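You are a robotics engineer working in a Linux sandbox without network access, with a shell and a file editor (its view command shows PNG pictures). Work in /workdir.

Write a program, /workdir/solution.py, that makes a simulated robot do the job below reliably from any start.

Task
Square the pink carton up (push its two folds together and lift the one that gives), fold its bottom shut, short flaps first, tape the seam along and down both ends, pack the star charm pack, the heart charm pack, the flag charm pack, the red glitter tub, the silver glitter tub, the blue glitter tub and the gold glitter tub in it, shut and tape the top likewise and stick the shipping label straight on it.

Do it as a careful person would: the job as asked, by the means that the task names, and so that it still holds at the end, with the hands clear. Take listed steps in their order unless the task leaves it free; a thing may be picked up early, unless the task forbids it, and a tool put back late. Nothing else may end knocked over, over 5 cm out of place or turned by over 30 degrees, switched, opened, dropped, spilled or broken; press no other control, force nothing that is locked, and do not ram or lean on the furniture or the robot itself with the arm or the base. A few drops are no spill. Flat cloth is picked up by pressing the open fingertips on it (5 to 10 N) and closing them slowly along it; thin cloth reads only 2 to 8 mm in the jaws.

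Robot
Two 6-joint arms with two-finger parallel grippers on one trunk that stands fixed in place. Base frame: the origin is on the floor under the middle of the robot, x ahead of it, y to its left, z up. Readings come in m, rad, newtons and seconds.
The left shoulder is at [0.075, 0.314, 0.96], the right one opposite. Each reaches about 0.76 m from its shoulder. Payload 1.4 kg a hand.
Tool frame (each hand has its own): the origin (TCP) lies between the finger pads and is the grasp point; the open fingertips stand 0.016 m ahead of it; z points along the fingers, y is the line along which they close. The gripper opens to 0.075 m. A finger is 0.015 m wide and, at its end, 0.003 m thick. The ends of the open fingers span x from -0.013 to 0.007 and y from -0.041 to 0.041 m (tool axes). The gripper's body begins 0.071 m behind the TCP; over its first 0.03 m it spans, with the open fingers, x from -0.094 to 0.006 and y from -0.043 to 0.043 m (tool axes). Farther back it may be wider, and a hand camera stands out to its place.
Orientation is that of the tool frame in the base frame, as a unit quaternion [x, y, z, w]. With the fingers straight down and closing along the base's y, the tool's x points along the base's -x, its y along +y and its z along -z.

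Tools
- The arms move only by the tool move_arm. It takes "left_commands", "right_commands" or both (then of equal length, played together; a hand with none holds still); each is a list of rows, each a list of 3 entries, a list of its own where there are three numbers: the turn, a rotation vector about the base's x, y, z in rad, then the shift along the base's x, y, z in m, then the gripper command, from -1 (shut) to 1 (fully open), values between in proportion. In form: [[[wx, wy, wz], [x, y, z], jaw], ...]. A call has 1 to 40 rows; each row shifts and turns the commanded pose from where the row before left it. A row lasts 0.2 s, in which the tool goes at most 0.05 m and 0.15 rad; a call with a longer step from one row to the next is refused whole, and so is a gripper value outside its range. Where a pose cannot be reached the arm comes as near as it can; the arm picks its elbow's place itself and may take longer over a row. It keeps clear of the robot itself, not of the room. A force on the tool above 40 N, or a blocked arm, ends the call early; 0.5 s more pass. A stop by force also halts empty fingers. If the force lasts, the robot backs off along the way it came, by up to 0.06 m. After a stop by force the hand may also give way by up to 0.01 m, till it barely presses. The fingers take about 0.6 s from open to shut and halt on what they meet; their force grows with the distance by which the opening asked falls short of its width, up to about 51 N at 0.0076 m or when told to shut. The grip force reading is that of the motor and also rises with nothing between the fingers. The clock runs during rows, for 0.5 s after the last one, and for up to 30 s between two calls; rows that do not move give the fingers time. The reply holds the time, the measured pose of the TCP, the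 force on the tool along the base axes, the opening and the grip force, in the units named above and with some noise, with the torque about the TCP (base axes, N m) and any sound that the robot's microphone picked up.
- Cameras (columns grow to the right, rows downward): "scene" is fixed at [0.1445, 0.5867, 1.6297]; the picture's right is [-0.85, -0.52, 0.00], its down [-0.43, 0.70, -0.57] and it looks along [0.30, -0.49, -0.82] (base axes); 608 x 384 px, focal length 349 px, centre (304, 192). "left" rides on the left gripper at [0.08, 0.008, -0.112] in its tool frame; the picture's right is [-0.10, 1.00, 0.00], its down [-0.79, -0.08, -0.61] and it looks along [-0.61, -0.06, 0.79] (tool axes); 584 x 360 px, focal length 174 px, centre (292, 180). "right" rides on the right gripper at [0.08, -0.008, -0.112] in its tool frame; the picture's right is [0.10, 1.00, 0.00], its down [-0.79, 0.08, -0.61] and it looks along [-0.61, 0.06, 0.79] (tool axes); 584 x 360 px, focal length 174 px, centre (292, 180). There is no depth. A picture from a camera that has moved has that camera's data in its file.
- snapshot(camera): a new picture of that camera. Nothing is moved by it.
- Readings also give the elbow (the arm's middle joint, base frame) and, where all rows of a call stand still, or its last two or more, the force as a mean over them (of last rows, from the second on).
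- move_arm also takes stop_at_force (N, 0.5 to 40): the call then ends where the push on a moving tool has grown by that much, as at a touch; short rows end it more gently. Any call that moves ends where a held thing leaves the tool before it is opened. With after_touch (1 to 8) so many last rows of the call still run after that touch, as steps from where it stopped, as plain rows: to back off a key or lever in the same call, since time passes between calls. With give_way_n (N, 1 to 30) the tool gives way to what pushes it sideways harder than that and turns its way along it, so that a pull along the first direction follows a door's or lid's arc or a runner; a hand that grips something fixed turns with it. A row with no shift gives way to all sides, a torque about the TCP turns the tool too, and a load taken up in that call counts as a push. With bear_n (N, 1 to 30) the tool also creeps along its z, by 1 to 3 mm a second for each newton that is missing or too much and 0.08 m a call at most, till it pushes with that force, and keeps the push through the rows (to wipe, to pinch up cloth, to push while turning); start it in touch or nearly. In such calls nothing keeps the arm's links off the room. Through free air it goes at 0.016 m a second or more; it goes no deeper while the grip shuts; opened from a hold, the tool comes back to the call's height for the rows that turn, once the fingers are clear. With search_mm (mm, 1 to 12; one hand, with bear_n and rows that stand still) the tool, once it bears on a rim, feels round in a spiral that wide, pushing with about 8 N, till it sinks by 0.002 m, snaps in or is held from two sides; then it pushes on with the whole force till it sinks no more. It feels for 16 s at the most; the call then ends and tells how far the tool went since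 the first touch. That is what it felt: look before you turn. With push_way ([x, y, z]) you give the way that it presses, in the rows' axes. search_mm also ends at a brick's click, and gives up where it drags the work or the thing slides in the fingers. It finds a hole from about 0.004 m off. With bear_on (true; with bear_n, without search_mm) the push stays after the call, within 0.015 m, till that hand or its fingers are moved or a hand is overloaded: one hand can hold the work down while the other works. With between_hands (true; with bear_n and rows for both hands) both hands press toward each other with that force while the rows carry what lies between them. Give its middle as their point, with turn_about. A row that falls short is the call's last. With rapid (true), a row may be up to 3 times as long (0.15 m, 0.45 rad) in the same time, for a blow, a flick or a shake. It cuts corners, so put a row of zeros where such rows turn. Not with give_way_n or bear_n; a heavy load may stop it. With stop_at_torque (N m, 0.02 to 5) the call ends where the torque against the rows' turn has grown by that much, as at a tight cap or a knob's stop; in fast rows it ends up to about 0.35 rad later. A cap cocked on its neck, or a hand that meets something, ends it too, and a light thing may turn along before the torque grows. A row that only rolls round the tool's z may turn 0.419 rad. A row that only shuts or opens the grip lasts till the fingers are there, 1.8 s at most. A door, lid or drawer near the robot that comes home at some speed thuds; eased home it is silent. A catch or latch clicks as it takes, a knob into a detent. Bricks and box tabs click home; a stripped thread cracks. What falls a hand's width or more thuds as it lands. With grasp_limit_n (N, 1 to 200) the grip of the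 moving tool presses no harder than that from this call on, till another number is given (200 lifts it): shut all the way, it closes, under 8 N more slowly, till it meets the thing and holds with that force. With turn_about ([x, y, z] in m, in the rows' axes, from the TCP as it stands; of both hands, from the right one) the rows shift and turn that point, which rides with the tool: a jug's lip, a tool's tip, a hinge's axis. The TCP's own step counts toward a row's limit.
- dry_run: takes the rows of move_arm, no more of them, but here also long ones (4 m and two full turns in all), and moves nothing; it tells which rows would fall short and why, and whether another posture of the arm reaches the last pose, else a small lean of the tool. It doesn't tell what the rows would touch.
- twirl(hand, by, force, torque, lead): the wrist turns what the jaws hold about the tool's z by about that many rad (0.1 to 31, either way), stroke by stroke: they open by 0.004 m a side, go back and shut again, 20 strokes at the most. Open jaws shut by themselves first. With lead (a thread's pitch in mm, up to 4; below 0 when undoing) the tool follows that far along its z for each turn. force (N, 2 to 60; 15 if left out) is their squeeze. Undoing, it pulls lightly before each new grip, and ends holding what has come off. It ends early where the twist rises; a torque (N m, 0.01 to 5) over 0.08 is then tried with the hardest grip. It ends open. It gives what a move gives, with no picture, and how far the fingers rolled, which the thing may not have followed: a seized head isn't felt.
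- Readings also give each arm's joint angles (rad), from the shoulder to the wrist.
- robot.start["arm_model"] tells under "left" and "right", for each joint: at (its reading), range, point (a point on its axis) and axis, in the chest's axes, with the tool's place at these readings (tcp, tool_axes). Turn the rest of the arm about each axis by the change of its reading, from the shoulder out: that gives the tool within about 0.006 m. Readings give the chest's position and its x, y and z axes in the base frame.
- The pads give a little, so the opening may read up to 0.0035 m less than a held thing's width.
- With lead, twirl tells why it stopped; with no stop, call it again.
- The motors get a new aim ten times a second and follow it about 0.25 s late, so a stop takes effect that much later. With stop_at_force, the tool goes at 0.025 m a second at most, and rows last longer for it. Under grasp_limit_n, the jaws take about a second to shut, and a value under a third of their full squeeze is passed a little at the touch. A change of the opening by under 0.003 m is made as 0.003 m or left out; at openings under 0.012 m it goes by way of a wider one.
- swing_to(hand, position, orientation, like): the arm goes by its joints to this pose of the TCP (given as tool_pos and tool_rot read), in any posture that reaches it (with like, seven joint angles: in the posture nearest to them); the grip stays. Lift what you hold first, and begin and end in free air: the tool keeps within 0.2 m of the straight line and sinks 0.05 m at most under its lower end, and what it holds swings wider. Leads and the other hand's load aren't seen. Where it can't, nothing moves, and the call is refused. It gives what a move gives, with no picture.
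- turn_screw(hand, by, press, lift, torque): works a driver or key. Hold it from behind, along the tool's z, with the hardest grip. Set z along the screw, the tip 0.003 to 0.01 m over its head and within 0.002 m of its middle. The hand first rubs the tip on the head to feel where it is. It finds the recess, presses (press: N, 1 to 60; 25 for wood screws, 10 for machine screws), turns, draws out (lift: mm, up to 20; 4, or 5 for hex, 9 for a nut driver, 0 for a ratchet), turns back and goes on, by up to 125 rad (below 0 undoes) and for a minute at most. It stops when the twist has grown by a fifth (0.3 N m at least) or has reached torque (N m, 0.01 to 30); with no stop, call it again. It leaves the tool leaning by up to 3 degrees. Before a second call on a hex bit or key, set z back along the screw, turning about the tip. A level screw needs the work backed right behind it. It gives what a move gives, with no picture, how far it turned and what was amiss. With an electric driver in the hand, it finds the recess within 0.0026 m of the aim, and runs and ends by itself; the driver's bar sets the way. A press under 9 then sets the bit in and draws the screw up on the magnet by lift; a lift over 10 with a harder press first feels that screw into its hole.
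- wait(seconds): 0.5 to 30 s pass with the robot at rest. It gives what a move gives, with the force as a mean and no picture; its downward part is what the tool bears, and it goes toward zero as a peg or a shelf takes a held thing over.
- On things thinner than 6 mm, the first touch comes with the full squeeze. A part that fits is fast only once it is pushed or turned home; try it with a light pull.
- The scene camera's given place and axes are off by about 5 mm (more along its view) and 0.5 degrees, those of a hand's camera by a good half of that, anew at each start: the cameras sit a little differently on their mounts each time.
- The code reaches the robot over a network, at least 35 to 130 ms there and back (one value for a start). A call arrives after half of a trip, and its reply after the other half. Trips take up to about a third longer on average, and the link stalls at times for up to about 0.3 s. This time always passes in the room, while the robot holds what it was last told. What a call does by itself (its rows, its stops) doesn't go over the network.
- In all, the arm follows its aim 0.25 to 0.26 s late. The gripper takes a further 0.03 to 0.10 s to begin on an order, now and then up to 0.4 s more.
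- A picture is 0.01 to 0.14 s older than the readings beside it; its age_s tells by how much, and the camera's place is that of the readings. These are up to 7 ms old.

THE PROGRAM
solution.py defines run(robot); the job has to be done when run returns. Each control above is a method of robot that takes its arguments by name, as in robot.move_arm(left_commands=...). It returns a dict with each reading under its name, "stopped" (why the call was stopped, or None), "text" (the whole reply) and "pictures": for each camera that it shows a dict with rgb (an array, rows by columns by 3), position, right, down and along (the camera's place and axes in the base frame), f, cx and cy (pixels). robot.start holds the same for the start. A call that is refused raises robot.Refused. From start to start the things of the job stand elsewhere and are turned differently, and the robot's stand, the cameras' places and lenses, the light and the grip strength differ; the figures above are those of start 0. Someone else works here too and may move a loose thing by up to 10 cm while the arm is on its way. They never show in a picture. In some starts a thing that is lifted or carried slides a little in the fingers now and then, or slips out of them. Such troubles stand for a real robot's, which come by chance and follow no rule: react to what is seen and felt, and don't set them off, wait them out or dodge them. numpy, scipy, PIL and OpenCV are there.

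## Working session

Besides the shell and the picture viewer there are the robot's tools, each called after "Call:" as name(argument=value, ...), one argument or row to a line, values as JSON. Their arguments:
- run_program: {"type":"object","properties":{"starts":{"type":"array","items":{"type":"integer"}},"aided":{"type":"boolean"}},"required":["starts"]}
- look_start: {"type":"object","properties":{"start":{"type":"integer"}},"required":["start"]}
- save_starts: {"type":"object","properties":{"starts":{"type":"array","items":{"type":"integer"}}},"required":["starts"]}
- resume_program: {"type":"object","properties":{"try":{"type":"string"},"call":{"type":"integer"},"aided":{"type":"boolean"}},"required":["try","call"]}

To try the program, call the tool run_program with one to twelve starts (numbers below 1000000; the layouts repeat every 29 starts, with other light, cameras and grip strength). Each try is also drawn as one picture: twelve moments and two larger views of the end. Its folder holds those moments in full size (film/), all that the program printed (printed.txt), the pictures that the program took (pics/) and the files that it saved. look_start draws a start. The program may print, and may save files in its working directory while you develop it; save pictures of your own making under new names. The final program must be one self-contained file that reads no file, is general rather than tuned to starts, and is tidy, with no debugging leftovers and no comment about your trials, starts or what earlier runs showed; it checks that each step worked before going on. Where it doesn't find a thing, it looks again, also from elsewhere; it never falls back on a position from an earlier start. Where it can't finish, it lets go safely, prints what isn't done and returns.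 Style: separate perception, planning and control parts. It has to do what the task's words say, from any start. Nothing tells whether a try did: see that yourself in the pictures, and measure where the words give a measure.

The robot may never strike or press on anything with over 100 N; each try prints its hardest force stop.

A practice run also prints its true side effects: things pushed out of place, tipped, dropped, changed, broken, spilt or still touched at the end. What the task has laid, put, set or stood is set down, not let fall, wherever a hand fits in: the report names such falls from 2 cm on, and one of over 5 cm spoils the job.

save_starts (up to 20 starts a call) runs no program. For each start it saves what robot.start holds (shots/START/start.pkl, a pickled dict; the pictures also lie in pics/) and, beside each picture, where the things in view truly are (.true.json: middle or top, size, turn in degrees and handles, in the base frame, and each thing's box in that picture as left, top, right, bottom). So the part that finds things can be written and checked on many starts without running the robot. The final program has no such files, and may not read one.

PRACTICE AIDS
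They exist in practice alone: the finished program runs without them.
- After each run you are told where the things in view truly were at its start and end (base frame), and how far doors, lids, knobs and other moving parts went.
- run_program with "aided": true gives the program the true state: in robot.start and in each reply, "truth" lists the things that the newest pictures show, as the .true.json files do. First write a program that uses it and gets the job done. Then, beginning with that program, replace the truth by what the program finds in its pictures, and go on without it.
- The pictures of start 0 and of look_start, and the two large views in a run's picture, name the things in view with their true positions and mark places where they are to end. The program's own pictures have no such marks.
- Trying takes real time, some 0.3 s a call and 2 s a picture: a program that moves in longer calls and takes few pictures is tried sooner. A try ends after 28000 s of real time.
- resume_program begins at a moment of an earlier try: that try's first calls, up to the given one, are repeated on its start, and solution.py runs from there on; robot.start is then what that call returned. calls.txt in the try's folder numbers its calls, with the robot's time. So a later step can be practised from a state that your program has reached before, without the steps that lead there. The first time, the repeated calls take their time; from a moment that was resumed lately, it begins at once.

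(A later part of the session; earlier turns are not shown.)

```bash
cd /workdir; cat prog/f_poses.py
```

```text
from e_routes import *

# ---------------------------------------------------------------------------------------------------------------------
# Planning: where the hands look from, and where things are put
# ---------------------------------------------------------------------------------------------------------------------

REST = {hand: frame((0.3, 0.42 * SIDE[hand], 0.98), pointing(0, 20)) for hand in HANDS}
# Joint values that show the flat carton under widely different turns of each wrist joint.
CALIBRATION = {"left": [(0.72, -0.03, 2.58, -0.67, 1.26, -1.58), (0.38, -0.25, 2.28, 0.17, 0.86, -0.66),
                        (0.14, 0.72, 1.28, 1.02, 0.6, 0.34), (1.02, 0.94, 1.03, 0.26, 1.57, 1.59),
                        (0.5, 0.13, 2.58, -0.6, 1.26, 1.69), (1.03, 0.69, 0.9, 1.17, 2.18, 0.06),
                        (1.14, 1.27, 0.67, 0.06, 2.15, -0.92)],
               "right": [(-0.32, 0.02, 2.58, -0.75, 1.69, -1.56), (-0.66, 0.07, 2.07, 0.48, 1.0, -0.82),
                         (-0.91, 0.63, 1.66, 0.93, 0.44, -0.46), (-0.12, 0.66, 1.41, 1.22, 1.03, 0.39),
                         (1.06, 0.61, 1.61, 0.93, 2.56, -0.74), (0.86, 0.36, 1.88, 0.77, 2.56, 1.1),
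                         (0.6, 0.0, 2.57, -0.64, 1.84, 1.56)]}
OVER_GOODS = [frame((x, 0.12, z), pointing(0, pitch)) for x, z, pitch in ((0.32, 0.92, 0), (0.46, 0.92, 12), (0.56, 0.93, 26))]
OVER_GUN = [frame((x, -0.56, 0.95), pointing(-20, pitch)) for x, pitch in ((0.36, 8), (0.5, 24))]
ROUND_GUN = [frame((x, y, 0.99), pointing(yaw, 32)) for x, y, yaw in ((0.45, -0.34, -20), (0.4, -0.66, -15))]
UNSURVEYED = FURNITURE + [Solid(frame(), (0.2, -1, 0), (1, 1, 0.83)), Solid(frame(), (0.6, -0.6, 0), (1, 0.1, 1.05))]
HOVER = 0.07 * Z
BRUSHING = -0.6
ACROSS, PACKING, SLANT = -85.0, -78.0, -40.0


@dataclass
class Scene:
    """What is known of the table. `goods` holds what stands on it; `gun` is None while it is in the hand.

    `home` is where the gun belongs, `becoming` holds the other shapes that the carton may have while it is being
    worked on, and `decoys` what was taken for goods but is out of all reach.
    """

    carton: Carton
    goods: dict
    gun: np.ndarray
    home: np.ndarray
    label: Thing
    front: float
    side: float
    clutter: list
    packed: tuple = ()
    becoming: tuple = ()
    decoys: tuple = ()

    def solids(self, *without):
        """All obstacles but the named ones."""
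        named = {"table": [TABLE_TOP], "carton": [self.carton.solid()], "gun": [] if self.gun is None else Gun.solids(self.gun)}
        named.update((kind, [thing.solid()]) for kind, thing in self.goods.items())
        return STAND + self.clutter + [solid for name in named if name not in without for solid in named[name]]

    def bench(self):
        """The place, within reach of both hands, at which the carton is worked on."""
        return vec(np.clip(self.front + 0.17, 0.445, 0.5), -0.165)

    def on_bench(self):
        return np.linalg.norm(self.carton.place - self.bench()) < 0.06

    def stood(self, carton):
        """The carton as it is to be stood. Without a floor it creeps away and turns a little while its flaps are folded."""
        place, yaw = (self.bench(), PACKING) if carton.floored else (np.minimum(self.bench(), 0.485), ACROSS + 4.5)
        return Carton(place, yaw, carton.lean, floored=carton.floored).folded(right=-20)

    def handover(self):
        """The place beside the carton at which the left hand sets goods down for the right one."""
        return vec(max(0.38, self.front + 0.06), 0.085)

    def working_room(self):
        """What the carton sweeps as it is turned round and over."""
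        return [Solid(upright(self.bench(), 0), (-x, -y, 0), (x, y, 0.2)) for x, y in ((0.15, 0.13), (0.09, 0.165))]

    def recognise(self, thing):
        """Notes one of the goods, which may so far have been taken for clutter."""
        self.goods[thing.kind] = thing
        self.clutter = [solid for solid in self.clutter
                        if solid.distance(vec(*thing.place, TABLE + 0.02)) > 0 or (solid.high - solid.low).max() > 0.105]

    def missing(self):
        return [kind for kind in GOODS if kind not in self.goods and kind not in self.packed]


def room(hand, *poses):
    return min(ARMS[hand].solve(T)[1] for T in poses)


def spheres_at(hand, T, opening, load=()):
    return balls(hand, ARMS[hand].solve(T)[0], opening, load)


def swept(hand, poses, opening):
    """Boxes round those parts of a hand that come down among the things on the table."""
    low = [ball for T in poses for ball in spheres_at(hand, T, opening) if ball[2] - ball[3] < TABLE + 0.075]
    return [Solid(frame(ball[:3]), -ball[3] - vec(0, 0, 0.012), (ball[3], ball[3], 0.1)) for ball in low]


def fingertips(T, opening):
    """Small obstacles that keep the fingertips from where they are in a pose."""
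    return [Solid(T @ frame(TIP + side * opening / 2 * Y), [-0.002] * 3, [0.002] * 3) for side in (1, -1)]


def merit(hand, poses, solids, opening, enough=0.012):
    """How comfortable poses are: 1 when they are well within reach and clear of the solids, under 0 when they are not.

    Down to BRUSHING, only the generous wrapping of the hand is in the way, not the hand itself.
    """
    reach = room(hand, *poses) / 0.25 - 0.2
    if reach < 0:
        return reach - 10
    free = min(clearance(spheres_at(hand, T, opening), solids) for T in poses) / enough + 0.4
    return min(reach, 1) * np.interp(free, [0, 1, 2.5], [0, 0.93, 1]) if free > 0 else free


def eye(target, distance, R):
    """The pose in which a hand's camera sees a point from a distance, clear of its own fingers."""
    return frame(np.asarray(target) - R @ (vec(0.08, 0, -0.112) + distance * vec(-sin(12), 0, cos(12))), R)


def vantage(hand, carton, solids):
    """A pose from which a hand sees the whole carton from its own side."""
    target = np.vstack(carton.parts()).mean(0)
    options = [eye(target, distance, pointing(-SIDE[hand] * yaw, pitch))
               for distance in (0.38, 0.42, 0.34) for pitch in (35, 45, 25) for yaw in (60, 50, 70, 40)]
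    return max(options, key=lambda T: merit(hand, [T], solids, 0.075, 0.02))


def past_far_end(carton, solids):
    """A pose from which the right hand sees the far wall of the shut carton."""
    target = apply(carton.frame(), (LONG / 2 + 0.08, 0, -0.03))
    options = [eye(target, distance, pointing(yaw, pitch, -20)) for yaw in (90, 80, 70) for distance in (0.21, 0.25) for pitch in (35, 45, 25)]
    return max(options, key=lambda T: min(merit("right", [T], solids, 0.075, 0.02), 0.8))


def overhead(place, solids):
    """The hand, and its pose, that sees a place on the table best from nearly straight above."""
    options = [(hand, eye(vec(*place, TABLE), 0.25, pointing(-SIDE[hand] * yaw, pitch)))
               for pitch in (12, 22, 32, 42) for hand in HANDS for yaw in (15, 45, -15, -35)]
    return max(options, key=lambda option: min(merit(option[0], option[1:], solids, 0.075), 0.6))


def over_carton(hand, carton, solids):
    """A pose from which a hand sees the floor of the open carton."""
    options = [eye(vec(*carton.place, TABLE), distance, pointing(-SIDE[hand] * yaw, pitch))
               for distance in (0.38, 0.35) for pitch in (5, 12, 20) for yaw in (12, 40, 70)]
    return max(options, key=lambda T: merit(hand, [T], solids, 0.075))


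def first_in_reach(hand, *poses):
    """The first of the poses that a hand reaches with some room, else the one that it comes nearest to."""
    return max(poses, key=lambda T: min(room(hand, T), 0.08))


def drawn_in(hand, T):
    """A pose in free air, brought a little nearer to the shoulder if it is at the very end of the arm's reach."""
    inward = unit(ARMS[hand].base - backed(T, 0.2)[:3, 3])
    return next((pose for pose in (shifted(T, way * inward) for way in (0, 0.006, 0.012, 0.018)) if room(hand, pose) > 0.1), T)


def retreat(hand, T, top):
    """Poses that take a hand back from where it works, and up to a height if it reaches that."""
    back = first_in_reach(hand, *(shifted(backed(T, 0.025), vec(-nearer, 0, 0.015)) for nearer in (0, 0.015, 0.03)))
    rise = np.clip(top - back[2, 3], 0.03, 0.2)
    options = [shifted(backed(back, farther), share * rise * Z) for share in (1, 0.6, 0.3) for farther in (0, 0.04)]
    return [pose for pose in (back, next((pose for pose in options if room(hand, pose) > 0.05), back)) if room(hand, pose) > 0] or [T]


def opening_for(thing):
    return min(max(thing.widths()) + 0.024, 0.075)


def hover(T):
    """Above a grasp, and for a slanting one somewhat nearer."""
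    return shifted(T, HOVER - 0.02 * T[:3, 2] * [1, 1, 0])


def comfort(hand, thing, T, solids):
    return merit(hand, [T, hover(T)], solids, opening_for(thing))


def best_grasp(hand, thing, solids):
    """The most comfortable way to take a thing from above by two opposite sides, and its merit.

    Far things are taken with the hand slanting, nearer than by their middle, and if need be a little askew.
    """
    yaws = sorted(thing.yaws(), key=lambda yaw: abs(yaw + 25 * SIDE[hand]))
    best = -np.inf, None
    for pitch, askew, worth in ((12, 0, 1), (0, 0, 1), (24, 0, 1), (-15, 0, 1), (36, 0, 0.95), (44, 0, 0.9), (50, 0, 0.8),
                                (50, 12, 0.5), (50, -12, 0.5), (52, 0, 0.25), (52, 12, 0.2), (52, -12, 0.2)):
        short = (thing.kind.half - 0.016) * np.interp(pitch, [44, 50, 52], [0, 1, 2.2])
        height = np.interp(pitch, [50, 52], [0.0225, 0.025])
        for yaw in yaws:
            if best[0] < worth:
                T = upright(thing.place, yaw + askew) @ frame((-short, 0, height), pointing(0, pitch))
                value = comfort(hand, thing, T, solids)
                best = max(best, (min(value, value * worth), T), key=lambda option: option[0])
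    return best[::-1]


def best_release(hand, thing, grasp, places, solids, fits):
    """Where among the places a thing held in a grasp is best set down: the thing as it then stands, and the pose."""
    held, best = inv(upright(thing.place, thing.yaw)) @ grasp, (0.0, None, None)
    for rank, place in enumerate(places):
        worth = 1 - 0.5 * rank / len(places)
        for turn in (0, 15, -15, 30, -30, 45, -45, 60, -60):
            there, T = replace(thing, place=place, yaw=thing.yaw + turn), upright(place, thing.yaw + turn) @ held
            if best[0] < worth and (value := worth * comfort(hand, there, T, solids)) > best[0]:
                best = max(best, (value * fits(there), there, T), key=lambda option: option[0])
    return best[1:]


def stowing_grasp(thing, solids):
    """The best grasp in which the right hand leans over a thing nearly as it has to inside the carton, and its merit."""
    best = -np.inf, None
    for slack, worth in ((0, 1), (6, 0.8), (-6, 0.8), (11, 0.5), (-11, 0.5)):
        for yaw in thing.yaws():
            if best[0] < worth:
                T = upright(thing.place, yaw) @ frame(Stowage.grip(thing.kind) * Z, pointing(0, slack - Stowage.SLOTS[thing.kind][3]))
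                value = comfort("right", thing, T, solids)
                best = max(best, (min(value, value * worth), T), key=lambda option: option[0])
    return best[::-1]


def access(thing, scene):
    """The merit with which a thing can be taken once the carton stands open for packing."""
    solids = STAND + scene.clutter + [Carton(scene.bench(), PACKING, floored=True).folded(near=-27, far=-27).solid()]
    value = best_grasp("left", thing, solids)[1]
    return value if value > 0.3 else max(value, stowing_grasp(thing, solids)[1])


def footprint(thing):
    return np.array([[*thing.place, TABLE + 0.02, thing.kind.half * (1.3 if thing.kind.symmetry else 1)]])


def free_places(thing, scene, wanted, keep_out):
    """Places on the table with room round them, from the nearest to the one wanted on."""
    places = grid((scene.front + 0.06, -0.1), (scene.front + 0.37, scene.side - 0.045), TABLE + 0.02, 0.015).reshape(-1, 3)
    size = footprint(thing)[0, 3]
    free = np.min([solid.distance(places) for solid in scene.solids("table", thing.kind)], 0) - size
    allowed = np.min([solid.distance(places) for solid in keep_out], 0) > size + 0.008
    cost = np.linalg.norm(places[:, :2] - wanted, axis=1) + 10 * (0.03 - free).clip(0)
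    return [places[k, :2] for k in np.argsort(cost) if allowed[k] and free[k] > 0.01][:80]


# Ways of taking the gun, as a turn about the roll's axis and a pitch. For taping the camera is over the roll.
TAPING = (180, -28)
WAYS = ((0, 15), (0, 28), (0, 0), (0, 42), (0, 51), TAPING, (180, -10), (180, 15))
ALL_ROUND = range(0, 360, 15)


def gun_grip(way):
    """The tool in the gun's frame."""
    return frame(Gun.GRIP, pointing(*way))


def gun_merit(G, way, scene):
    T = G @ gun_grip(way)
    return merit("right", [T, hover(T)], scene.solids("table", "gun"), 0.06)


def best_way(goal, scene):
    """The most comfortable way to carry the gun to a pose in one go, and its merit."""
    return max(((way, min(gun_merit(G, way, scene) for G in (scene.gun, goal))) for way in WAYS), key=lambda option: option[1])


def link(G, scene):
    """A judge of how comfortably the gun is carried between this pose and another."""
    merits = {way: gun_merit(G, way, scene) for way in WAYS}
    merits[max(merits, key=merits.get)] = 1.0
    return lambda other: max(min(here, gun_merit(other, way, scene)) for way, here in merits.items() if here > 0.1)


def gun_place(scene, keep_out, judge, yaws, roll=0):
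    """The pose on the table, out of the way and not far from where the gun lies, that a judge likes best; or None."""
    dispenser = Solid(upright((scene.front + 0.27, scene.home[1, 3] - 0.15), 0), (0, -1, 0), (1, 0, 0.1))
    lying = frame(-Gun.GRIP * [1, 1, 0]) @ Gun.lying(roll)
    poses = np.array([upright((scene.front + x, y), yaw) @ lying
                      for x, y, yaw in itertools.product(np.arange(0.03, 0.2, 0.02), np.arange(-0.8, -0.42, 0.02), yaws)])
    spheres = np.array([Gun.spheres(G) for G in poses])
    solids, bearing_parts = scene.solids("table", "gun") + keep_out + [dispenser], spheres[:, :None if roll else 4]
    free = np.min([(solid.distance(spheres[..., :3]) - spheres[..., 3]).min(1) for solid in solids], 0)
    on_table = (bearing_parts[..., 0] > scene.front + 0.025).all(1) & (bearing_parts[..., 1] > -0.81).all(1)
    worths = on_table * np.minimum(free / 0.03, 1 - 0.3 * np.linalg.norm(poses[:, :3, 3] - scene.gun[:3, 3], axis=1))
    best = 0.1, None
    for k in np.argsort(-worths):
        if worths[k] > 1.05 * best[0]:
            best = max(best, (worths[k] * judge(poses[k]), poses[k]), key=lambda option: option[0])
    return best[1]


def gun_berth(scene, keep_out, taping):
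    """A place for the gun out of the way, and if asked for, handy for taking it up for taping; or None."""
    def handy(G):
        value = gun_merit(G, TAPING, scene)
        return value if value < 0.1 else min(value, max(reached(G), 0.25))

    reached = link(scene.gun, scene)
< truncated lines 296-442 >
....frame() @ frame((0, inward - SHORT / 2 - BOARD / 2, 0.003 + rise))
    return hinge @ frame(R=rot(Z, -90) @ rot(Y, 90 + flare)) @ FLAP_GRIP


def partway(carton, goal, s):
    return replace(carton, place=carton.place + s * (goal.place - carton.place), yaw=carton.yaw + s * (goal.yaw - carton.yaw))


def apart(carton, other):
    return np.linalg.norm(carton.place - other.place) > 0.01 or abs(carton.yaw - other.yaw) > 3


def squaring_place(scene):
    """The flat carton, slid as little as gives the hands room at its folds and at its near flap."""
    usual = replace(scene.carton, place=vec(max(0.43, scene.front + 0.15), -0.2), yaw=-90.0)
    for share, margin in ((0, 0.0), (0.5, 0.015), (0.75, 0.015)):
        carton = partway(scene.carton, usual, share)
        left = spheres_at("left", Folds(carton).left(), 0)
        right = np.vstack([spheres_at("right", T, 0.075) for T in upper_flap_grip(replace(carton, lean=6.0))])
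        if min(clearance(left, STAND + scene.clutter), clearance(right, STAND) - 0.02) > margin:
            return carton
    return usual


def sliding(carton, hand, height=0.0):
    """A hand's shut fingertips on the flat carton, toward its own side."""
    def pose(pitch, height):
        point = apply(upright(carton.place, carton.yaw + 90), (-0.015, 0.145 * SIDE[hand] - SHORT / 2, 2 * BOARD + height))
        return touching(point, Z, pointing(-40 * SIDE[hand], pitch))

    return pose(least_pitch(hand, lambda pitch: pose(pitch, 0.06), 20 if hand == "left" else 5), height)


def hinge_axes(carton, side):
    """A wall's outward normal, and the direction along it that leads away from the robot."""
    F = carton.flap(side, 0)
    return F[:3, 1], F[:3, 0] * np.sign(F[0, 0])


def on_flap(carton, side, angle, R, reach, along, out=0.0):
    """The shut fingertips on a flap's outer face, so far from its hinge and so far along it."""
    F = carton.flap(side, angle)
    return touching(apply(F, (0, BOARD / 2 + out, reach)) + along * hinge_axes(carton, side)[1], F[:3, 1], R)


def ramping(carton, side, angle, out=0.0):
    """The sloping flank of the right hand's shut fingers on the edge of a short flap: it bears down on it steeply."""
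    normal, along = hinge_axes(carton, side)
    R = axes(-Z + 0.36 * (along + normal), x=normal - 0.25 * along * (side == "near"))
    F, flank = carton.flap(side, angle), R @ vec(-sin(43), 0, -cos(43))
    up = flank / np.linalg.norm(flank - (flank @ along) * along) if flank @ F[:3, 1] < 0 else F[:3, 2]
    lift = BOARD / 2 + out + max(0, -0.015 * R[:, 0] @ F[:3, 1])
    return fingertip(apply(F, (0, lift, FLAP - 0.001)) - 0.011 * up, R, (-0.008, 0))


def overbending(carton, hand, angle, out=0.0):
    """A hand's shut fingertips on the short flap at its own side; the hand leans further where it has far to reach."""
    side, lean, forward, offset = ("near", 0.65, 0.53, 0.025) if hand == "left" else ("far", 0.47, 0.32, 0.01)
    normal, along = hinge_axes(carton, side)
    skew = 0.3 if hand == "left" else 0.55 * ramp(angle, 85, 10) * max(carton.floored, ramp(carton.yaw, -88, -80))
    for ease in np.arange(0, 0.5, 0.02):
        R = axes(-Z - (lean + ease * ramp(angle, 130, 70)) * normal + (forward + ease) * along, x=normal - skew * along)
        T = on_flap(carton, side, angle, R, 0.065, offset, out)
        if room(hand, T) > 0.25:
            break
    return T


def between_flaps(carton, angle, height=0.0):
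    """The open right hand, leaning so that one fingertip lies on the near short flap, the other's flank on the far one's edge."""
    F = carton.frame()
    point = apply(carton.flap("near", angle), (0, BOARD / 2, 0.055)) - 0.032 * F[:3, 1] + height * Z
    return fingertip(point, F[:3, :3] @ rot(Y, 27) @ axes(vec(0, sin(22), -cos(22)), x=-Y), (0.007, 0.0375))


class FlapGrip:
    """The left hand gripping the long flap at its side by the near end; the hand lies flatter where it has far to reach."""

    def __init__(self, carton):
        self.lean = least_pitch("left", lambda lean: self.pose(carton, carton.angle("left"), 0.06, lean), 66, 0.28)
        self.within_reach = room("left", self.pose(carton, carton.angle("left"), 0.06)) > 0.2

    def pose(self, carton, angle, off=0.0, lean=None):
        F, along, lean = carton.flap("left", angle), carton.frame()[:3, 0], lean or self.lean
        return frame(apply(F, (0.05 + off) * Z) - (0.088 + 0.3 * off) * along, axes(sin(lean) * along - cos(lean) * F[:3, 2], x=-along))


def flap_push(carton, side, angle, rest):
    """The force that holds a long flap at an angle against the spring of its crease."""
    return -carton.flap(side, angle)[:3, 1] * np.clip(0.17 * (angle - rest), 0, 0.06 * max(angle, 0) + 1.2)


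def least_pitch(hand, pose, lowest, enough=0.22):
    """The least pitch, from the lowest on, at which a hand has room in pose(pitch)."""
    return next((pitch for pitch in np.arange(lowest, lowest + 24, 1.5) if room(hand, pose(pitch)) > enough), lowest + 24)


def pressing(carton, side, angle, out=0.0, rise=0.0):
    """A hand's shut fingertips on the long flap at its own side."""
    def pose(pitch):
        R = pointing(carton.yaw - 25, pitch) if side == "left" else pointing(carton.yaw + 15, pitch, np.interp(angle, [0, 90], [42, 35]))
        return shifted(on_flap(carton, side, angle, R, np.interp(angle, [40, 90], [0.063, 0.055]), -0.02, out), rise * Z)

    return pose(least_pitch(side, pose, np.interp(angle, [35, 90], [52, 40]) if side == "left" else 20))


def astride(carton, angle, height=0.0):
    """The left hand's pose and opening when its fingertips bear on both long flaps near their near ends."""
    span = SHORT + BOARD * (1 + cos(angle))
    opening = min(0.075, span - 2 * 0.057 * sin(angle))
    reach = min(FLAP, (span - opening) / 2 / sin(angle))

    def pose(pitch):
        return carton.frame() @ fingertip((-0.075, 0, reach * cos(angle) + BOARD / 2 + height), pointing(-8, pitch), (0.007, 0))

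    return pose(least_pitch("left", pose, 37)), opening


def crossing(carton):
    """The left hand's way from the flaps' near ends to beside the seam, round the hand that holds the gun."""
    start, end, R = astride(carton, 90)[0], steadying(carton, 0.025), carton.frame()[:3, :3]
    return [shifted(start, R @ vec(-0.01, 0.005, 0.012)), shifted(blend(start, end, 0.5), R @ vec(-0.015, 0.02, 0.007)), end]


def steadying(carton, height=0.0):
    """The left hand's shut fingertips on the shut end, beside the tape's way."""
    def pose(pitch):
        return carton.frame() @ touching(vec(-0.025, 0.055, BOARD / 2 + height), Z, pointing(-43, pitch, 0, -47))

    return pose(least_pitch("left", pose, 47))


class Seam:
    """The roller's way up the far wall, along the seam and down the near wall.

    A station is (along, height, the gun's tilt, the slope of the surface), in the carton's frame. `felt` tells for
    each of the three faces how much farther out than it was seen the roller has met it.
    """

    END, TOP, TAIL = LONG / 2 + BOARD + 0.01, BOARD / 2 + 0.01, -0.056
    READY, START = (END + 0.045, 0.0, 74, 90), (END, TAIL, 76, 90)
    RISE = [(END, -0.042, 75, 90), (END, -0.025, 74, 90), (END, -0.006, 72, 90)]
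    CREST, ONSET = [(END - 0.003, TOP - 0.005, 71, 45), (END - 0.02, TOP, 70, 0)], [(0.07, TOP, 70, 0), (0.043, TOP, 68, 0)]
    HOP = (END - 0.035, TOP, 70, 0)
    RUN = [(0.0, TOP, 58, 0), (-0.04, TOP, 47, 0), (-0.075, TOP, 39, 0), (-0.106, TOP, 36, 0)]
    BRINK, BEYOND, UNDER = (0.004 - END, TOP, 36, 0), (-END, TOP - 0.003, 36, -90), (-END, -0.009, 36, -90)
    FALL = [(-END, -0.03, 38, -90), (-END, TAIL, 40, -90)]
    CUT = [(-END, TAIL, 50, -90), (-END, TAIL, 58, -90), (-END, TAIL, 65, -90), (-END, TAIL, 72, -90)]

    def __init__(self, carton):
        self.frame, self.felt = carton.frame(), {90: 0.0, 0: 0.0, -90: 0.0}

    def normal(self, station):
        return self.frame[:3, :3] @ vec(sin(station[3]), 0, cos(station[3]))

    def gun(self, station, out=0.0):
        along, height, tilt, _ = station
        roller = along + self.felt[90] * (along > 0.08) - self.felt[-90] * (along < 0), 0, height + self.felt[0]
        return shifted(self.frame @ frame(roller, rot(Y, tilt) @ rot(X, 90)) @ frame(-Gun.ROLLER), out * self.normal(station))

    def within_reach(self):
        return room("right", *(self.gun(station) @ gun_grip(TAPING) for station in (self.READY, self.START, *self.CREST))) > 0.12

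    def miss(self, station, G):
        """How far the roller of a gun is from a station."""
        return apply(G, Gun.ROLLER) - apply(self.gun(station), Gun.ROLLER)

    def behind(self, station, G):
        return self.miss(station, G) @ self.frame[:3, 0]

    def feel(self, station, G):
        """Shifts the way to where the roller has met a face, unless that is too far off to be the carton."""
        miss = self.miss(station, G) @ self.normal(station)
        if station[3] in self.felt and abs(self.felt[station[3]] + miss) < 0.025:
            self.felt[station[3]] += miss


class Pinch:
    """Both hands' shut fingertips on opposite walls of the carton that stands bottom up: on its sides or on its ends.

    On the ends the tips lie on with their whole edge, whose friction is enough to tilt the lifted carton.
    """

    CARRIED = 46.0

    def __init__(self, ends):
        self.ends = ends
        self.normals = {hand: SIDE[hand] * (-X if ends else Y) for hand in HANDS}
        middle, half = (vec(0, -0.004, -0.038), LONG / 2) if ends else (vec(-0.055, 0, -0.02), SHORT / 2)
        self.middle, self.half = middle, half + BOARD

    def facing(self, hand, yaw, tilt):
        if self.ends:
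            lean = 42 if hand == "left" else np.interp(yaw, [-85, -55], [38, 27])
            return pointing(yaw + 90, np.interp(tilt, [0, self.CARRIED, 90], [58, 58 - self.CARRIED, 28]), -SIDE[hand] * lean)
        if hand == "left":
            return pointing(yaw, 55, np.interp(yaw, [-58, -20], [-17, -38]), -45)
        return pointing(yaw, np.interp(yaw, [-58, -20], [-10, 25]), 32, 20)

    def poses(self, carton, out=0.0, tilt=0.0, lift=0.0):
        """The hands' poses and outward normals, with the carton tilted away from the robot on its farther lower edge."""
        edge = frame((0, SHORT / 2 + BOARD, -carton.depth()))
        F = shifted(carton.frame() @ edge @ frame(R=rot(X, -tilt)) @ inv(edge), lift * Z)
        return {hand: (touching(apply(F, self.middle + (self.half + out) * normal), F[:3, :3] @ normal,
                                self.facing(hand, carton.yaw, tilt)), F[:3, :3] @ normal) for hand, normal in self.normals.items()}


def flaring(carton, hand, angle, off=0.0):
    """A hand's shut fingertips on the inner face of the short flap at its own side, and the push that bends it out."""
    side = "near" if hand == "left" else "far"

    def pose(pitch, F):
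        point = apply(F, (0, -BOARD / 2 - off, 0.06)) - 0.01 * hinge_axes(carton, side)[1]
        return touching(point, -F[:3, 1], pointing(carton.yaw + 90 - 25 * (hand == "left"), pitch))

    pitch = least_pitch(hand, lambda pitch: shifted(pose(pitch, carton.flap(side, 15)), 0.045 * Z), 27 if hand == "left" else 15)
    F = carton.flap(side, angle)
    return pose(pitch, F), F[:3, 1] * (0 if off else 1 - 0.06 * angle)


class Stowage:
    """How the goods lie in the carton, in one layer, and how the right hand gets them there between the walls.

    A slot is (x, y, yaw, the hand's lean along the carton, its lean across it), in the carton's frame.
    """

    SLOTS = dict(zip(GOODS, [(-0.067, 0.034, -10, 22, 14), (0.068, 0.031, 12, 18, 14), (0.001, 0.033, 12, 5, 14),
                             (-0.083, -0.023, 0, 22, 0), (0.083, -0.023, 0, 22, 0), (-0.034, -0.022, 0, 15, 0),
                             (0.034, -0.021, 0, 8, 2)]))
    FLOOR = 2 * BOARD

    @staticmethod
    def grip(kind):
        return 0.025 if kind.symmetry else 0.029

    @classmethod
    def way(cls, carton, kind):
        """Poses from above the flaps down to where the thing is let go."""
        x, y, yaw, lean, roll = cls.SLOTS[kind]
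        stations = ((0.8 * x, 0, 0.19), 14), ((0.85 * x, 0.3 * y, 0.09), max(roll, 5)), ((x, 0.9 * y, 0.045), roll), ((x, y, 0.006), roll)
        floor = upright(carton.place, carton.yaw, TABLE + cls.FLOOR + cls.grip(kind))
        return [floor @ frame(p, rot(Z, yaw) @ rot(X, across) @ pointing(180 * (x > 0), -lean)) for p, across in stations]


class Sticker:
    """The label in the left fingers, which pinch its free end, askew if the carton or the reach asks for that.

    Poses are given in the frame of the label as it lies on the feeder, or as it is to lie beside the carton's seam.
    """

    OPENING = 0.046

    def __init__(self, scene):
        self.feeder = upright(scene.label.place, wrap(scene.label.yaw, 180), TABLE + LABEL.height)
        solids = [solid for solid in scene.solids() if solid.distance(self.feeder[:3, 3]) > 0.01]
        self.merit = -np.inf
        for askew, dip in itertools.product((-15, -30, -45, -60), (16, 22, 28)):
            T = self.feeder @ self.pinch(dip, askew=askew)
            value = merit("left", [T, backed(T, 0.04)], solids, self.OPENING)
            if value > self.merit + 0.05:
                self.merit, self.askew, self.dip = value, askew, dip

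    @staticmethod
    def place(carton):
        return carton.frame() @ frame((-0.005, 0.037, BOARD / 2))

    def pinch(self, dip, forward=0.0, up=0.0, askew=None):
        R = rot(Y, dip) @ pointing(self.askew if askew is None else askew, 90, 0, 90)
        return fingertip((forward - 0.034, 0, up), R)

    def peeling(self):
        return [self.feeder @ self.pinch(*at) for at in ((self.dip + 6, 0.001, 0.018), (32, 0.006, 0.045), (32, 0.006, 0.085))]

    def laying(self, carton):
        """From above the carton down to where the far part of the label lies on it."""
        return [self.place(carton) @ self.pinch(*at) for at in ((28, 0.009, 0.085), (28, 0.009, 0.045), (24, 0.004, 0.022), (22, 0.001, 0.009))]

    @classmethod
    def pinning(cls, carton, height=0.0):
        """The right hand's shut fingertips on the label's far half."""
        def pose(pitch, height):
            return cls.place(carton) @ touching(vec(0.018, 0, height), Z, pointing(70, pitch))

        return pose(least_pitch("right", lambda pitch: pose(pitch, 0.09), 22), height)

    @classmethod
    def stroking(cls, carton, along, height=0.0):
        """The left hand's fingertips side by side on the label."""
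        def pose(pitch, along, height):
            return cls.place(carton) @ fingertip((along, 0, height), pointing(0, pitch), (0.007, 0))

        return pose(least_pitch("left", lambda pitch: pose(pitch, 0.04, 0.03), 37), along, height)

    @staticmethod
    def anchoring(carton, height=0.0):
        """The right hand's shut fingertips on the other flap, where they keep the carton from being dragged along."""
        return carton.frame() @ touching(vec(0.0, -0.045, BOARD / 2 + height), Z, pointing(15, 15, 32))
```

```bash
cd /workdir; cat prog/h_eyes.py prog/e_routes.py
```

```text
from g_rig import *

# ---------------------------------------------------------------------------------------------------------------------
# Looking: moving the cameras to where they can see, and keeping the scene up to date
# ---------------------------------------------------------------------------------------------------------------------

LABEL_AREA = (0.45, -0.2), (0.85, 0.35)


class Eyes:
    def __init__(self, rig, optics):
        self.rig, self.optics, self.scene, self.latest = rig, optics, None, []

    def view(self, camera, hide_loads=True):
        arms = np.vstack([self.rig.spheres(hand, hide_loads) for hand in HANDS if hand != camera])
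        return self.optics.view(camera, self.rig.snapshot(camera), self.rig.opening(camera) if camera in HANDS else 0, arms)

    def tour(self, hand, poses, solids):
        views = []
        for T in poses:
            self.rig.travel({hand: T}, solids, OPEN)
            views.append(self.view(hand))
        self.rig.travel({hand: REST[hand]}, solids)
        return views

    def survey(self):
        """Calibrates the arms on the flat carton and finds everything."""
        self.rig.travel(REST, UNSURVEYED, OPEN)
        views = [self.view("scene")]
        for hand, above in zip(HANDS, (OVER_GOODS, OVER_GUN)):
            views += self.tour(hand, [ARMS[hand].pose(vec(*q)) for q in CALIBRATION[hand]] + above, UNSURVEYED)
        guess = search_carton(views[:1], Carton(vec(0.45, -0.18), -90, 88, standing=False), 0.18, 30)
        carton, agreement = self.optics.calibrate(views, fit_carton(views[:1], guess, 0, 0)[0])
        expect(agreement > 0.7, "the flat carton is not found")
        self.rig.set_biases(self.optics.biases)
        gun = find_gun(views, [0])
        expect(gun is not None, "the tape gun is not found")
        label, score = find_thing(views, LABEL, *LABEL_AREA)
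        expect(score > 0.7, "the shipping label is not found")
        front, side = table_edges(views)
        goods = find_goods(views, GOODS, front, [label.place])
        known = [carton.solid(), *Gun.solids(gun), *feeder(label), *(thing.solid() for thing in goods.values())]
        self.scene = Scene(carton, goods, gun, gun, label, front, side, find_clutter(views, front, side, known) + feeder(label))

    def carton(self, guess, hands=HANDS, lean=6.0, loose=()):
        """Looks at the carton with the fixed camera and from the given hands, which go to where they see it well.

        `loose` names the flaps whose angles are to be measured.
        """
        scene = self.scene
        scene.carton, scene.becoming = guess, (scene.carton, *scene.becoming)[:4]
        self.rig.travel({hand: vantage(hand, guess, scene.solids()) for hand in hands}, scene.solids())
        views = self.latest = [self.view(camera) for camera in ("scene", *hands)]
        doubts = [12 if side in loose else 2 for side in SIDES]
        carton, fit = fit_carton(views, guess, lean, doubts)
        if fit.agreement < 0.75:
            other = fit_carton(views, search_carton(views, guess, 0.12, 30), lean, doubts)
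            carton, fit = max((carton, fit), other, key=lambda found: found[1].count)
        for again in (True, False):
            fitted, carton = carton, carton.folded(**{side: flap_angle(views, carton, side, guess.angle(side)) for side in loose})
            if not again or max(abs(np.subtract(carton.flaps, fitted.flaps))) < 9:
                break
            carton, fit = fit_carton(views, carton, lean, 2)
        expect(fit.agreement > 0.45, "the carton is not seen as it should be")
        scene.carton, scene.becoming = carton, ()
        self.follow_goods()
        return carton

    def carton_anew(self, hands):
        """Finds the carton wherever it has got to, in whichever of its possible shapes."""
        scene = self.scene
        self.rig.travel({hand: REST[hand] for hand in hands}, scene.solids() + [shape.solid() for shape in scene.becoming])
        views = [self.view(camera) for camera in ("scene", *hands)]
        found = [fit_carton(views, guess, 12, [12 if side in shape.loose() else 1 for side in SIDES])
                 for shape in (scene.carton, *scene.becoming) for guess in (shape, search_carton(views, shape, 0.12, 45))]
        best = max(found, key=lambda option: option[1].count * option[1].agreement)[0]
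        self.carton(best, hands, lean=8, loose=best.loose())

    def glance(self, *hands):
        """The carton as seen from where the hands are now, or None if it isn't about where it was."""
        self.latest = [self.view(camera) for camera in ("scene", *hands)]
        carton, fit = fit_carton(self.latest, self.scene.carton, 0, 3)
        return carton if fit.agreement > 0.38 else None

    def follow_goods(self):
        """Notes where goods near the carton now stand if the latest views show them moved; tells whether any were."""
        scene, moved = self.scene, False
        views = [view.without(scene.carton.parts()) for view in self.latest]
        for kind, thing in list(scene.goods.items()):
            taken = [other.place for other in (scene.label, *scene.goods.values()) if other is not thing]
            near = clearance(footprint(thing), scene.working_room()) < 0.11 and not thing.fallen
            if near and find_thing(views, kind, thing.place - 0.02, thing.place + 0.02, taken)[1] < 0.55:
                seen, score = find_thing(views, kind, thing.place - 0.1, thing.place + 0.1, taken)
                if score > 0.72:
                    scene.goods[kind], moved = seen, True
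        return moved

    def check_unmoved(self, *hands):
        """Makes sure, before the hands touch the carton, that it and the goods near it still stand where they did."""
        carton = self.glance(*hands)
        expect(carton is not None and np.linalg.norm(carton.place - self.scene.carton.place) < 0.012, "the carton has been moved")
        expect(not self.follow_goods(), "some of the goods have been moved")

    def goods(self, kinds):
        """Looks for goods whose place is not known: on the table, in the open carton, and lastly for any that have fallen over."""
        def lost():
            return [kind for kind in kinds if kind in scene.missing()]

        scene = self.scene
        for kind in kinds:
            scene.goods.pop(kind, None)
        self.rig.travel(REST, scene.solids())
        views = [self.view("scene")]
        tall = scene.carton.parts() + [solid.corners() for solid in scene.clutter if solid.corners()[:, 2].max() > TABLE + 0.15]
        for hand, poses in (("left", OVER_GOODS), ("right", [vantage("right", scene.carton, scene.solids())])):
            views += self.tour(hand, [T for T in poses if merit(hand, [T], scene.solids(), 0.075) > 0.5], scene.solids())
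            taken = [thing.place for thing in (scene.label, *scene.goods.values(), *scene.decoys)]
            for thing in find_goods([view.without(tall) for view in views], lost(), scene.front, taken).values():
                scene.recognise(thing)
            if not lost():
                return
        if scene.carton.floored and scene.carton.standing:
            scene.packed += tuple(self.inside(lost()))
        for kind in lost():
            scene.goods[kind] = self.fallen(kind, views)

    def fallen(self, kind, views):
        """A thing that lies on the table in a way in which it isn't recognised, as a hand sees it from above."""
        scene = self.scene
        known = scene.solids("table")[len(STAND):]
        for place, _ in find_lumps(views, vec(scene.front + 0.005, -0.35), vec(scene.front + 0.42, scene.side - 0.005), known)[:3]:
            hand, T = overhead(place, scene.solids())
            low = np.maximum(place - 0.07, (scene.front + 0.005, -1))
            for found in find_lumps(self.tour(hand, [T], scene.solids()), low, place + 0.07, known):
                if np.linalg.norm(found[0] - place) < 0.035:
                    return Thing(kind, *found, fallen=True)
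        raise Trouble(f"the {kind.name} is not found")

    def inside(self, kinds):
        """Those of the goods that are seen to stand in the open carton."""
        carton, solids = self.scene.carton, self.scene.solids()
        self.rig.travel({"left": REST["left"], "right": over_carton("right", carton, solids)}, solids, OPEN)
        taken = [Stowage.way(carton, kind)[-1][:2, 3] for kind in self.scene.packed]
        views, span = [self.view("right")], vec(0.07, 0.1)
        return [kind for kind in kinds if find_thing(views, kind, carton.place - span, carton.place + span, taken, TABLE + Stowage.FLOOR)[1] > 0.55]

    def thing(self, hand, thing):
        """A thing as a hand above it sees it: about where it was, unless it plainly stands farther off; or None."""
        if thing.fallen:
            return thing
        views, taken = [self.view(hand)], [other.place for other in self.scene.goods.values() if other.kind != thing.kind]
        seen, score = find_thing(views, thing.kind, thing.place - 0.02, thing.place + 0.02, taken)
        if score < 0.75 and (moved := find_thing(views, thing.kind, thing.place - 0.11, thing.place + 0.11, taken))[1] > 0.8:
            seen, score = moved
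        turn = wrap(seen.yaw - thing.yaw, thing.kind.symmetry) if thing.kind.symmetry else 0.0
        return replace(seen, yaw=thing.yaw + turn) if score > 0.52 else None

    def gun(self, guess):
        """Looks at the gun under the right hand, and farther round if it isn't there."""
        seen = gun_near([self.view("right")], guess)
        self.scene.gun = self.lost_gun() if seen is None else seen
        expect(Gun.attitude(self.scene.gun) == Gun.attitude(guess), "the tape gun has fallen over")

    def lost_gun(self):
        """The pose of the gun, wherever and however it lies, as it is seen from all round and then from above."""
        solids = self.scene.solids()
        views = [self.view("scene"), *self.tour("right", ROUND_GUN + OVER_GUN[:1], solids)]
        G = find_gun(views, Gun.ATTITUDES)
        if G is not None:
            hand, T = overhead(apply(G, Gun.GRIP)[:2], solids + Gun.solids(G))
            G = find_gun(views + self.tour(hand, [T], solids + Gun.solids(G)), Gun.ATTITUDES)
        expect(G is not None, "the tape gun is not found")
        return G

    def label(self):
        """Looks closely at the label on its feeder, and farther round if it isn't there."""
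        scene = self.scene
        target = vec(*scene.label.place, TABLE + LABEL.height)
        options = [eye(target, 0.23, pointing(yaw, pitch)) for pitch in (30, 40, 50) for yaw in (-15, -30)]
        self.rig.travel({"left": max(options, key=lambda T: merit("left", [T], scene.solids(), 0.075))}, scene.solids(), OPEN)
        label, score = find_thing([self.view("left")], LABEL, scene.label.place - 0.02, scene.label.place + 0.02)
        if score < 0.75:
            label, score = find_thing([self.view("scene"), *self.tour("left", OVER_GOODS, scene.solids())], LABEL, *LABEL_AREA)
        expect(score > 0.75, "the shipping label is not found")
        scene.label = label

    def label_on_feeder(self):
        """Tells whether the left hand, which is above the dark feeder, still sees white on it."""
        view, label = self.view("left"), self.scene.label
        rgb, seen = view.lookup(apply(upright(label.place, wrap(label.yaw, 180)), grid((0, -0.022), (0.04, 0.024), LABEL.height, 0.004)))
        return seen.any() and (rgb[seen].min(1) > 0.7 * view.table_grey()).mean() > 0.5

    def label_on(self, carton):
        """The label on the carton's top as the latest views of the carton show it, or None."""
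        place = Sticker.place(carton)[:3, 3]
        label, score = find_thing(self.latest, LABEL, place[:2] - 0.02, place[:2] + 0.02, base=place[2] - LABEL.height)
        return label if score > 0.42 else None
from d_finders import *

# ---------------------------------------------------------------------------------------------------------------------
# Planning: ways through free air
# ---------------------------------------------------------------------------------------------------------------------

TABLE_TOP = Solid(frame(), (0.1, -1.5, 0.0), (1.5, 1.5, TABLE))
STAND = [Solid(frame(), (-0.5, -0.5, 0.0), (0.165, 0.5, 0.89)), Solid(frame(), (-0.3, -0.37, 0.0), (0.04, 0.37, 1.04))]
FURNITURE = [TABLE_TOP, *STAND]
ROW_SHIFT, ROW_TURN = 0.041, 0.123


def clearance(own, solids, other=None):
    """The least room between spheres and the solids or another set of spheres."""
    least = min((solid.distance(own[:, :3]) - own[:, 3]).min() for solid in solids)
    if other is not None:
        apart = np.linalg.norm(own[:, None, :3] - other[:, :3], axis=2) - own[:, 3:] - other[:, 3]
        least = min(least, apart.min())
    return least


def route(hand, start, goal, solids, opening, load=(), other=None, margin=0.03):
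    """Poses that lead from start to goal by the joints, with the arm raised as much as the obstacles ask for,
    and how much of the wanted room is missing on the way."""
    arm = ARMS[hand]
    a, b = arm.solve(start)[0], arm.solve(goal)[0]

    def free(q):
        return min(clearance(balls(hand, q, opening, load), solids, other), arm.outreach(q) - 0.02)

    s = np.linspace(0, 1, 33)
    first, last = min(margin, free(a) - 0.002), min(margin, free(b) - 0.002)
    wanted = np.minimum(np.interp(s, [0.05, 0.2], [first, margin]), np.interp(s, [0.8, 0.95], [margin, last]))
    missing, way = np.inf, None
    for rise, delay in [(0, 0)] + list(itertools.product((0.07, 0.14, 0.22, 0.32, 0.45, 0.6), (0, 0.2))):
        along = np.clip((s - delay) / (1 - 2 * delay), 0, 1)
        path = a + np.outer(along * along * (3 - 2 * along) if delay else along, b - a)
        path[:, 1] -= rise * np.sin(np.pi * s).clip(0) ** 0.7
        short = max(room - free(q) for room, q in zip(wanted, path))
        if short < missing - 0.002:
            missing, way = short, path
        if missing <= 0:
            break
    poses = [arm.pose(q) for q in way]
    length = np.cumsum([0] + [max(shift / ROW_SHIFT, turn / ROW_TURN) for shift, turn in map(gap, poses, poses[1:])])
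    marks = np.linspace(0, length[-1], int(np.ceil(length[-1])) + 1)[1:-1]
    return [arm.pose(vec(*(np.interp(mark, length, joint) for joint in way.T))) for mark in marks] + [goal], missing
```

```bash
cd /workdir; for s in 128 142 131 137; do echo == $s; cat runs/072_start$s/printed.txt; ls runs/072_start$s/pics/*.png | wc -l; wc -l runs/072_start$s/calls.txt; done
```

```text
== 128
Trying again to tape the bottom: the arm was stopped: stopped in row 24 (right hand): the held thing left the tool; the commanded pose is now the measured one.
Trying again to tape the bottom: the carton is not seen as it should be.
Trying again to tape the bottom: the carton is not seen as it should be.
Giving up: the carton is not seen as it should be. Not done: tape the bottom; lay the carton on its side; stand it upright; open its top wide; pack 1 of the goods; pack 2 of the goods; pack 3 of the goods; pack 4 of the goods; pack 5 of the goods; pack 6 of the goods; pack 7 of the goods; fold the top's short flaps; start the top's first long flap; fold the top's long flaps; tape the top; put the gun back; stick the label on; smooth the label down.
77
269 runs/072_start128/calls.txt
== 142
Trying again to pack 1 of the goods: the right hand missed the star charm pack.
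Trying again to tape the top: the arm was stopped: stopped in row 29 (right hand): the held thing left the tool; the commanded pose is now the measured one.
Trying again to tape the top: the tape gun can't be got at.
Trying again to tape the top: the tape gun can't be got at.
Giving up: the tape gun can't be got at. Not done: tape the top; put the gun back; stick the label on; smooth the label down.
166
696 runs/072_start142/calls.txt
== 131
Trying again to pack 6 of the goods: the left hand missed the blue glitter tub.
Trying again to pack 6 of the goods: the left hand missed the blue glitter tub.
Trying again to pack 6 of the goods: the left hand missed the blue glitter tub.
Giving up: the left hand missed the blue glitter tub. Not done: pack 6 of the goods; pack 7 of the goods; fold the top's short flaps; start the top's first long flap; fold the top's long flaps; tape the top; put the gun back; stick the label on; smooth the label down.
159
688 runs/072_start131/calls.txt
== 137
Trying again to tape the bottom: the arm was stopped: right hand out of reach, approached as far as the arm can.
Trying again to tape the bottom: the tape doesn't lie along the seam and down both walls.
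Trying again to tape the bottom: the tape doesn't lie along the seam and down both walls.
Giving up: the arm was stopped: stopped in row 5 (right hand): the arm was blocked; the commanded pose is now the measured one. Not done: tape the bottom; lay the carton on its side; stand it upright; open its top wide; pack 1 of the goods; pack 2 of the goods; pack 3 of the goods; pack 4 of the goods; pack 5 of the goods; pack 6 of the goods; pack 7 of the goods; fold the top's short flaps; start the top's first long flap; fold the top's long flaps; tape the top; put the gun back; stick the label on; smooth the label down.
128
584 runs/072_start137/calls.txt
```

```bash
cd /workdir; sed -n 294,445p prog/f_poses.py
```

```text
    reached = link(scene.gun, scene)
    return gun_place(scene, keep_out, handy if taping else reached, range(-10, 60, 5))


def stopover(goal, scene):
    """Where the gun is to be laid next on its way to a pose: there, if one grip will do."""
    if best_way(goal, scene)[1] > BRUSHING:
        return goal
    first, second = link(scene.gun, scene), link(goal, scene)
    return gun_place(scene, [], lambda G: min(first(G), second(G)), ALL_ROUND)


def swinging(scene):
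    """The arc on which the right hand's shut fingertips best swing the gun's handle round toward the robot, and its merit."""
    def behind(point):
        def pose(pitch):
            return fingertip((*point[:2], TABLE + 0.011), pointing(bearing(point - ARMS["right"].base), pitch))

        return pose(least_pitch("right", lambda pitch: hover(pose(pitch)), 26, 0.15))

    G, solids, options = scene.gun, scene.solids("table", "gun"), []
    hub, nearer = apply(G, Gun.HUB), -np.sign(wrap(bearing(G[:, 0]) + 30))
    wedged = min(clearance(Gun.spheres(G)[:3], solids), 0)
    for (sense, worth), along, angle in itertools.product(((nearer, 1), (-nearer, 0.3)), (-0.12, -0.09), (64, 48, 32)):
        turned = [frame(hub, rot(Z, sense * part)) @ frame(-hub) @ G for part in range(-16, angle + 1, 16)]
        arc = [behind(apply(H, (along, Gun.GRIP[1], 0))) for H in turned]
        value = min(merit("right", arc + [hover(arc[0])], solids, 0), *(clearance(Gun.spheres(H)[3:], solids) / 0.012 + 0.4 for H in turned[2:]))
        shoving = wedged - min(clearance(Gun.spheres(H)[:3], solids) for H in turned[2:])
        options.append((arc, min(value, value * worth * angle / 64 * np.interp(shoving, [0, 0.025], [1, 0.05]))))
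    return max(options, key=lambda option: option[1])


class Tipping:
    """How a fallen gun is got nearer to lying right: it is taken by the handle, rolled about that, and let tip over.

    `grip` is the tool in the gun's frame, `rest` the pose in which the gun is to end, or None if there is no room for that.
    """

    OPENING = 0.068

    def __init__(self, scene):
        roll = Gun.attitude(scene.gun)
        *turn, self.after = Gun.TIPPING[roll]
        tipped, resting = Gun.lying(*turn), Gun.lying(self.after)
        pivot = Gun.HULL[apply(tipped, Gun.HULL)[:, 2].argmin()]
        self.lean = inv(resting) @ shifted(tipped, (apply(resting, pivot) - apply(tipped, pivot)) * [1, 1, 0])
        self.solids, self.rest = scene.solids("table", "gun"), None
        near = scene.solids("table", "gun") + Gun.solids(scene.gun)[:2] + [Solid(scene.gun, (-0.035, -0.035, -0.029), (0, 0.022, -0.026))]
        options = []
        for (along, worth), way in itertools.product(((-0.06, 1), (-0.075, 0.85), (-0.09, 0.7)), WAYS + ((180, -45), (0, -20))):
            T = scene.gun @ self.over(roll, along, way)
            value = merit("right", [T, hover(T)], near, self.OPENING)
            options.append((min(value, value * worth), along, way))
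        for value, *self.hold in sorted(options, reverse=True)[:8]:
            if self.rest is None and value > BRUSHING:
                self.grip, self.freed = self.over(roll, *self.hold), self.over(self.after, *self.hold)
                self.rest = gun_place(scene, [], self.comfort, ALL_ROUND, self.after)

    @staticmethod
    def over(roll, along, way):
        return frame((along, Gun.GRIP[1], 0), rot(X, -roll)) @ frame(0.002 * Z, pointing(*way))

    def release(self, rest):
        """The hand as it lets go, as it has rolled back round the handle, and clear above that."""
        return [rest @ self.lean @ self.grip, shifted(rest @ self.freed, 0.015 * Z), hover(rest @ self.freed)]

    def comfort(self, rest):
        poses = self.release(rest)
        value = merit("right", poses + [shifted(poses[0], 0.04 * Z), blend(*poses[:2], 0.5)], self.solids + [TABLE_TOP], self.OPENING)
        return value if value < 0.1 else min(value, clearance(Gun.spheres(rest @ self.lean), self.solids) / 0.02)


# ---------------------------------------------------------------------------------------------------------------------
# Planning: the hands on the carton
# ---------------------------------------------------------------------------------------------------------------------


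def fingertip(p, R, at=(0.0, 0.0)):
    """The pose that brings a point of the fingertips' end to p."""
    return frame(p, R) @ frame(-TIP - vec(*at, 0))


def touching(p, normal, R):
    """The pose in which the shut fingertips touch a surface at p."""
    return fingertip(p - min((TIP_CORNERS - TIP) @ R.T @ normal) * normal, R)


class Folds:
    """Poses at the two folds of the lying carton, by y and z across it; the right fingers cradle theirs as it rises."""

    LEFT, RIGHT, CRADLE, ARM = LONG / 2 + 0.002, -LONG / 2 - SHORT - 0.002, 0.05, SHORT + 0.002

    def __init__(self, carton):
        self.frame = upright(carton.place, carton.yaw + 90)
        self.across, self.hinge = self.frame[:3, 1], vec(-LONG / 2, 0.003)
        self.x, self.pitch, self.ease = np.interp(carton.place[0], [0.35, 0.5], [0.03, -0.02]), 20.0, 0.0
        while self.pitch < 40 and room("left", shifted(self.left(), HOVER)) < 0.25:
            self.pitch += 2
        while self.ease < 1.2 and room("right", shifted(self.right(), HOVER), self.lifting(60)[0]) < 0.12:
            self.ease += 0.1

    def left(self):
        """The left fingertip on the table beside its fold."""
        return self.frame @ fingertip((self.x, self.LEFT + 0.01, 0), pointing(15, self.pitch, -38), (0.007, -0.003))

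    def right(self, y=RIGHT - 0.012, z=0.005, angle=0.0):
        """The corner of the right hand's lower finger at a point: to begin with, as high as the notch in the fold."""
        risen = ramp(angle, 25, 75)
        R = pointing((12 - 8 * self.ease) * (1 - risen), 25 + 2 * self.ease - 10 * risen * (1 - self.ease), self.roll(angle))
        return self.frame @ fingertip((self.x, y, z), R, (-0.008, -self.CRADLE / 2))

    def roll(self, angle):
        return np.interp(angle, [20, 60, 90, 145], vec(35, 45, 45, 20) - self.ease * vec(9, 7, 0, 0))

    def room(self):
        """What the two hands take up beside the folds."""
        return swept("left", [self.left(), shifted(self.left(), 0.02 * self.across)], 0) + \
            swept("right", [self.right(), shifted(self.right(), -0.02 * self.across)], self.CRADLE)

    def feel(self, T):
        """Takes the place of the hinge from the pose in which the right finger touches its fold."""
        fold = apply(inv(self.frame) @ T, TIP + [-0.008, -self.CRADLE / 2, 0])[1:]
        self.hinge = fold + self.ARM * vec(cos(2), -sin(2))

    def lifting(self, angle, out=0.0):
        """The right hand's pose and push when its wall stands at an angle to the table."""
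        fold = self.hinge + self.ARM * vec(-cos(angle), sin(angle))
        risen, roll = ramp(angle, 25, 75), self.roll(angle)
        depth = risen * self.CRADLE / 2 / np.tan(np.radians(max(angle, 90) / 2)) - out
        p = fold + depth * vec(sin(roll), -cos(roll)) - ramp(angle, 60, 90) * self.CRADLE / 2 * vec(cos(roll), sin(roll))
        way = unit(vec(0, *(self.hinge + [LONG, 0] - fold)) if angle <= 100 else vec(0, 0.3, -1))
        return self.right(*p, angle), self.frame[:3, :3] @ way * np.interp(angle, [12, 30, 60, 100, 110], [20, 10, 4, 4, 6])


FLAP_GRIP = frame((-0.055, 0, 0), axes(X, y=-Z))


def upper_flap_grip(carton):
    """Poses in which the right hand takes the near flap of the lying carton's upper wall and bends it up."""
    edge = apply(carton.flap("left"), (0, 0, FLAP))
    R = rot(Z, carton.yaw + 90) @ rot(Y, 50) @ FLAP_GRIP[:3, :3]
    around = frame(edge + 0.018 * R[:, 2] - 0.02 * R[:, 1], R)
    return backed(around, 0.06), around, frame(edge + 0.02 * R[:, 2] + rot(Z, carton.yaw + 90) @ vec(0.012, 0, 0.05), R)


def standing_grip(carton, flare, inward, rise):
    """The hand on that same flap, now the standing carton's right one."""
    hinge = carton.frame() @ frame((0, inward - SHORT / 2 - BOARD / 2, 0.003 + rise))
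    return hinge @ frame(R=rot(Z, -90) @ rot(Y, 90 + flare)) @ FLAP_GRIP
```

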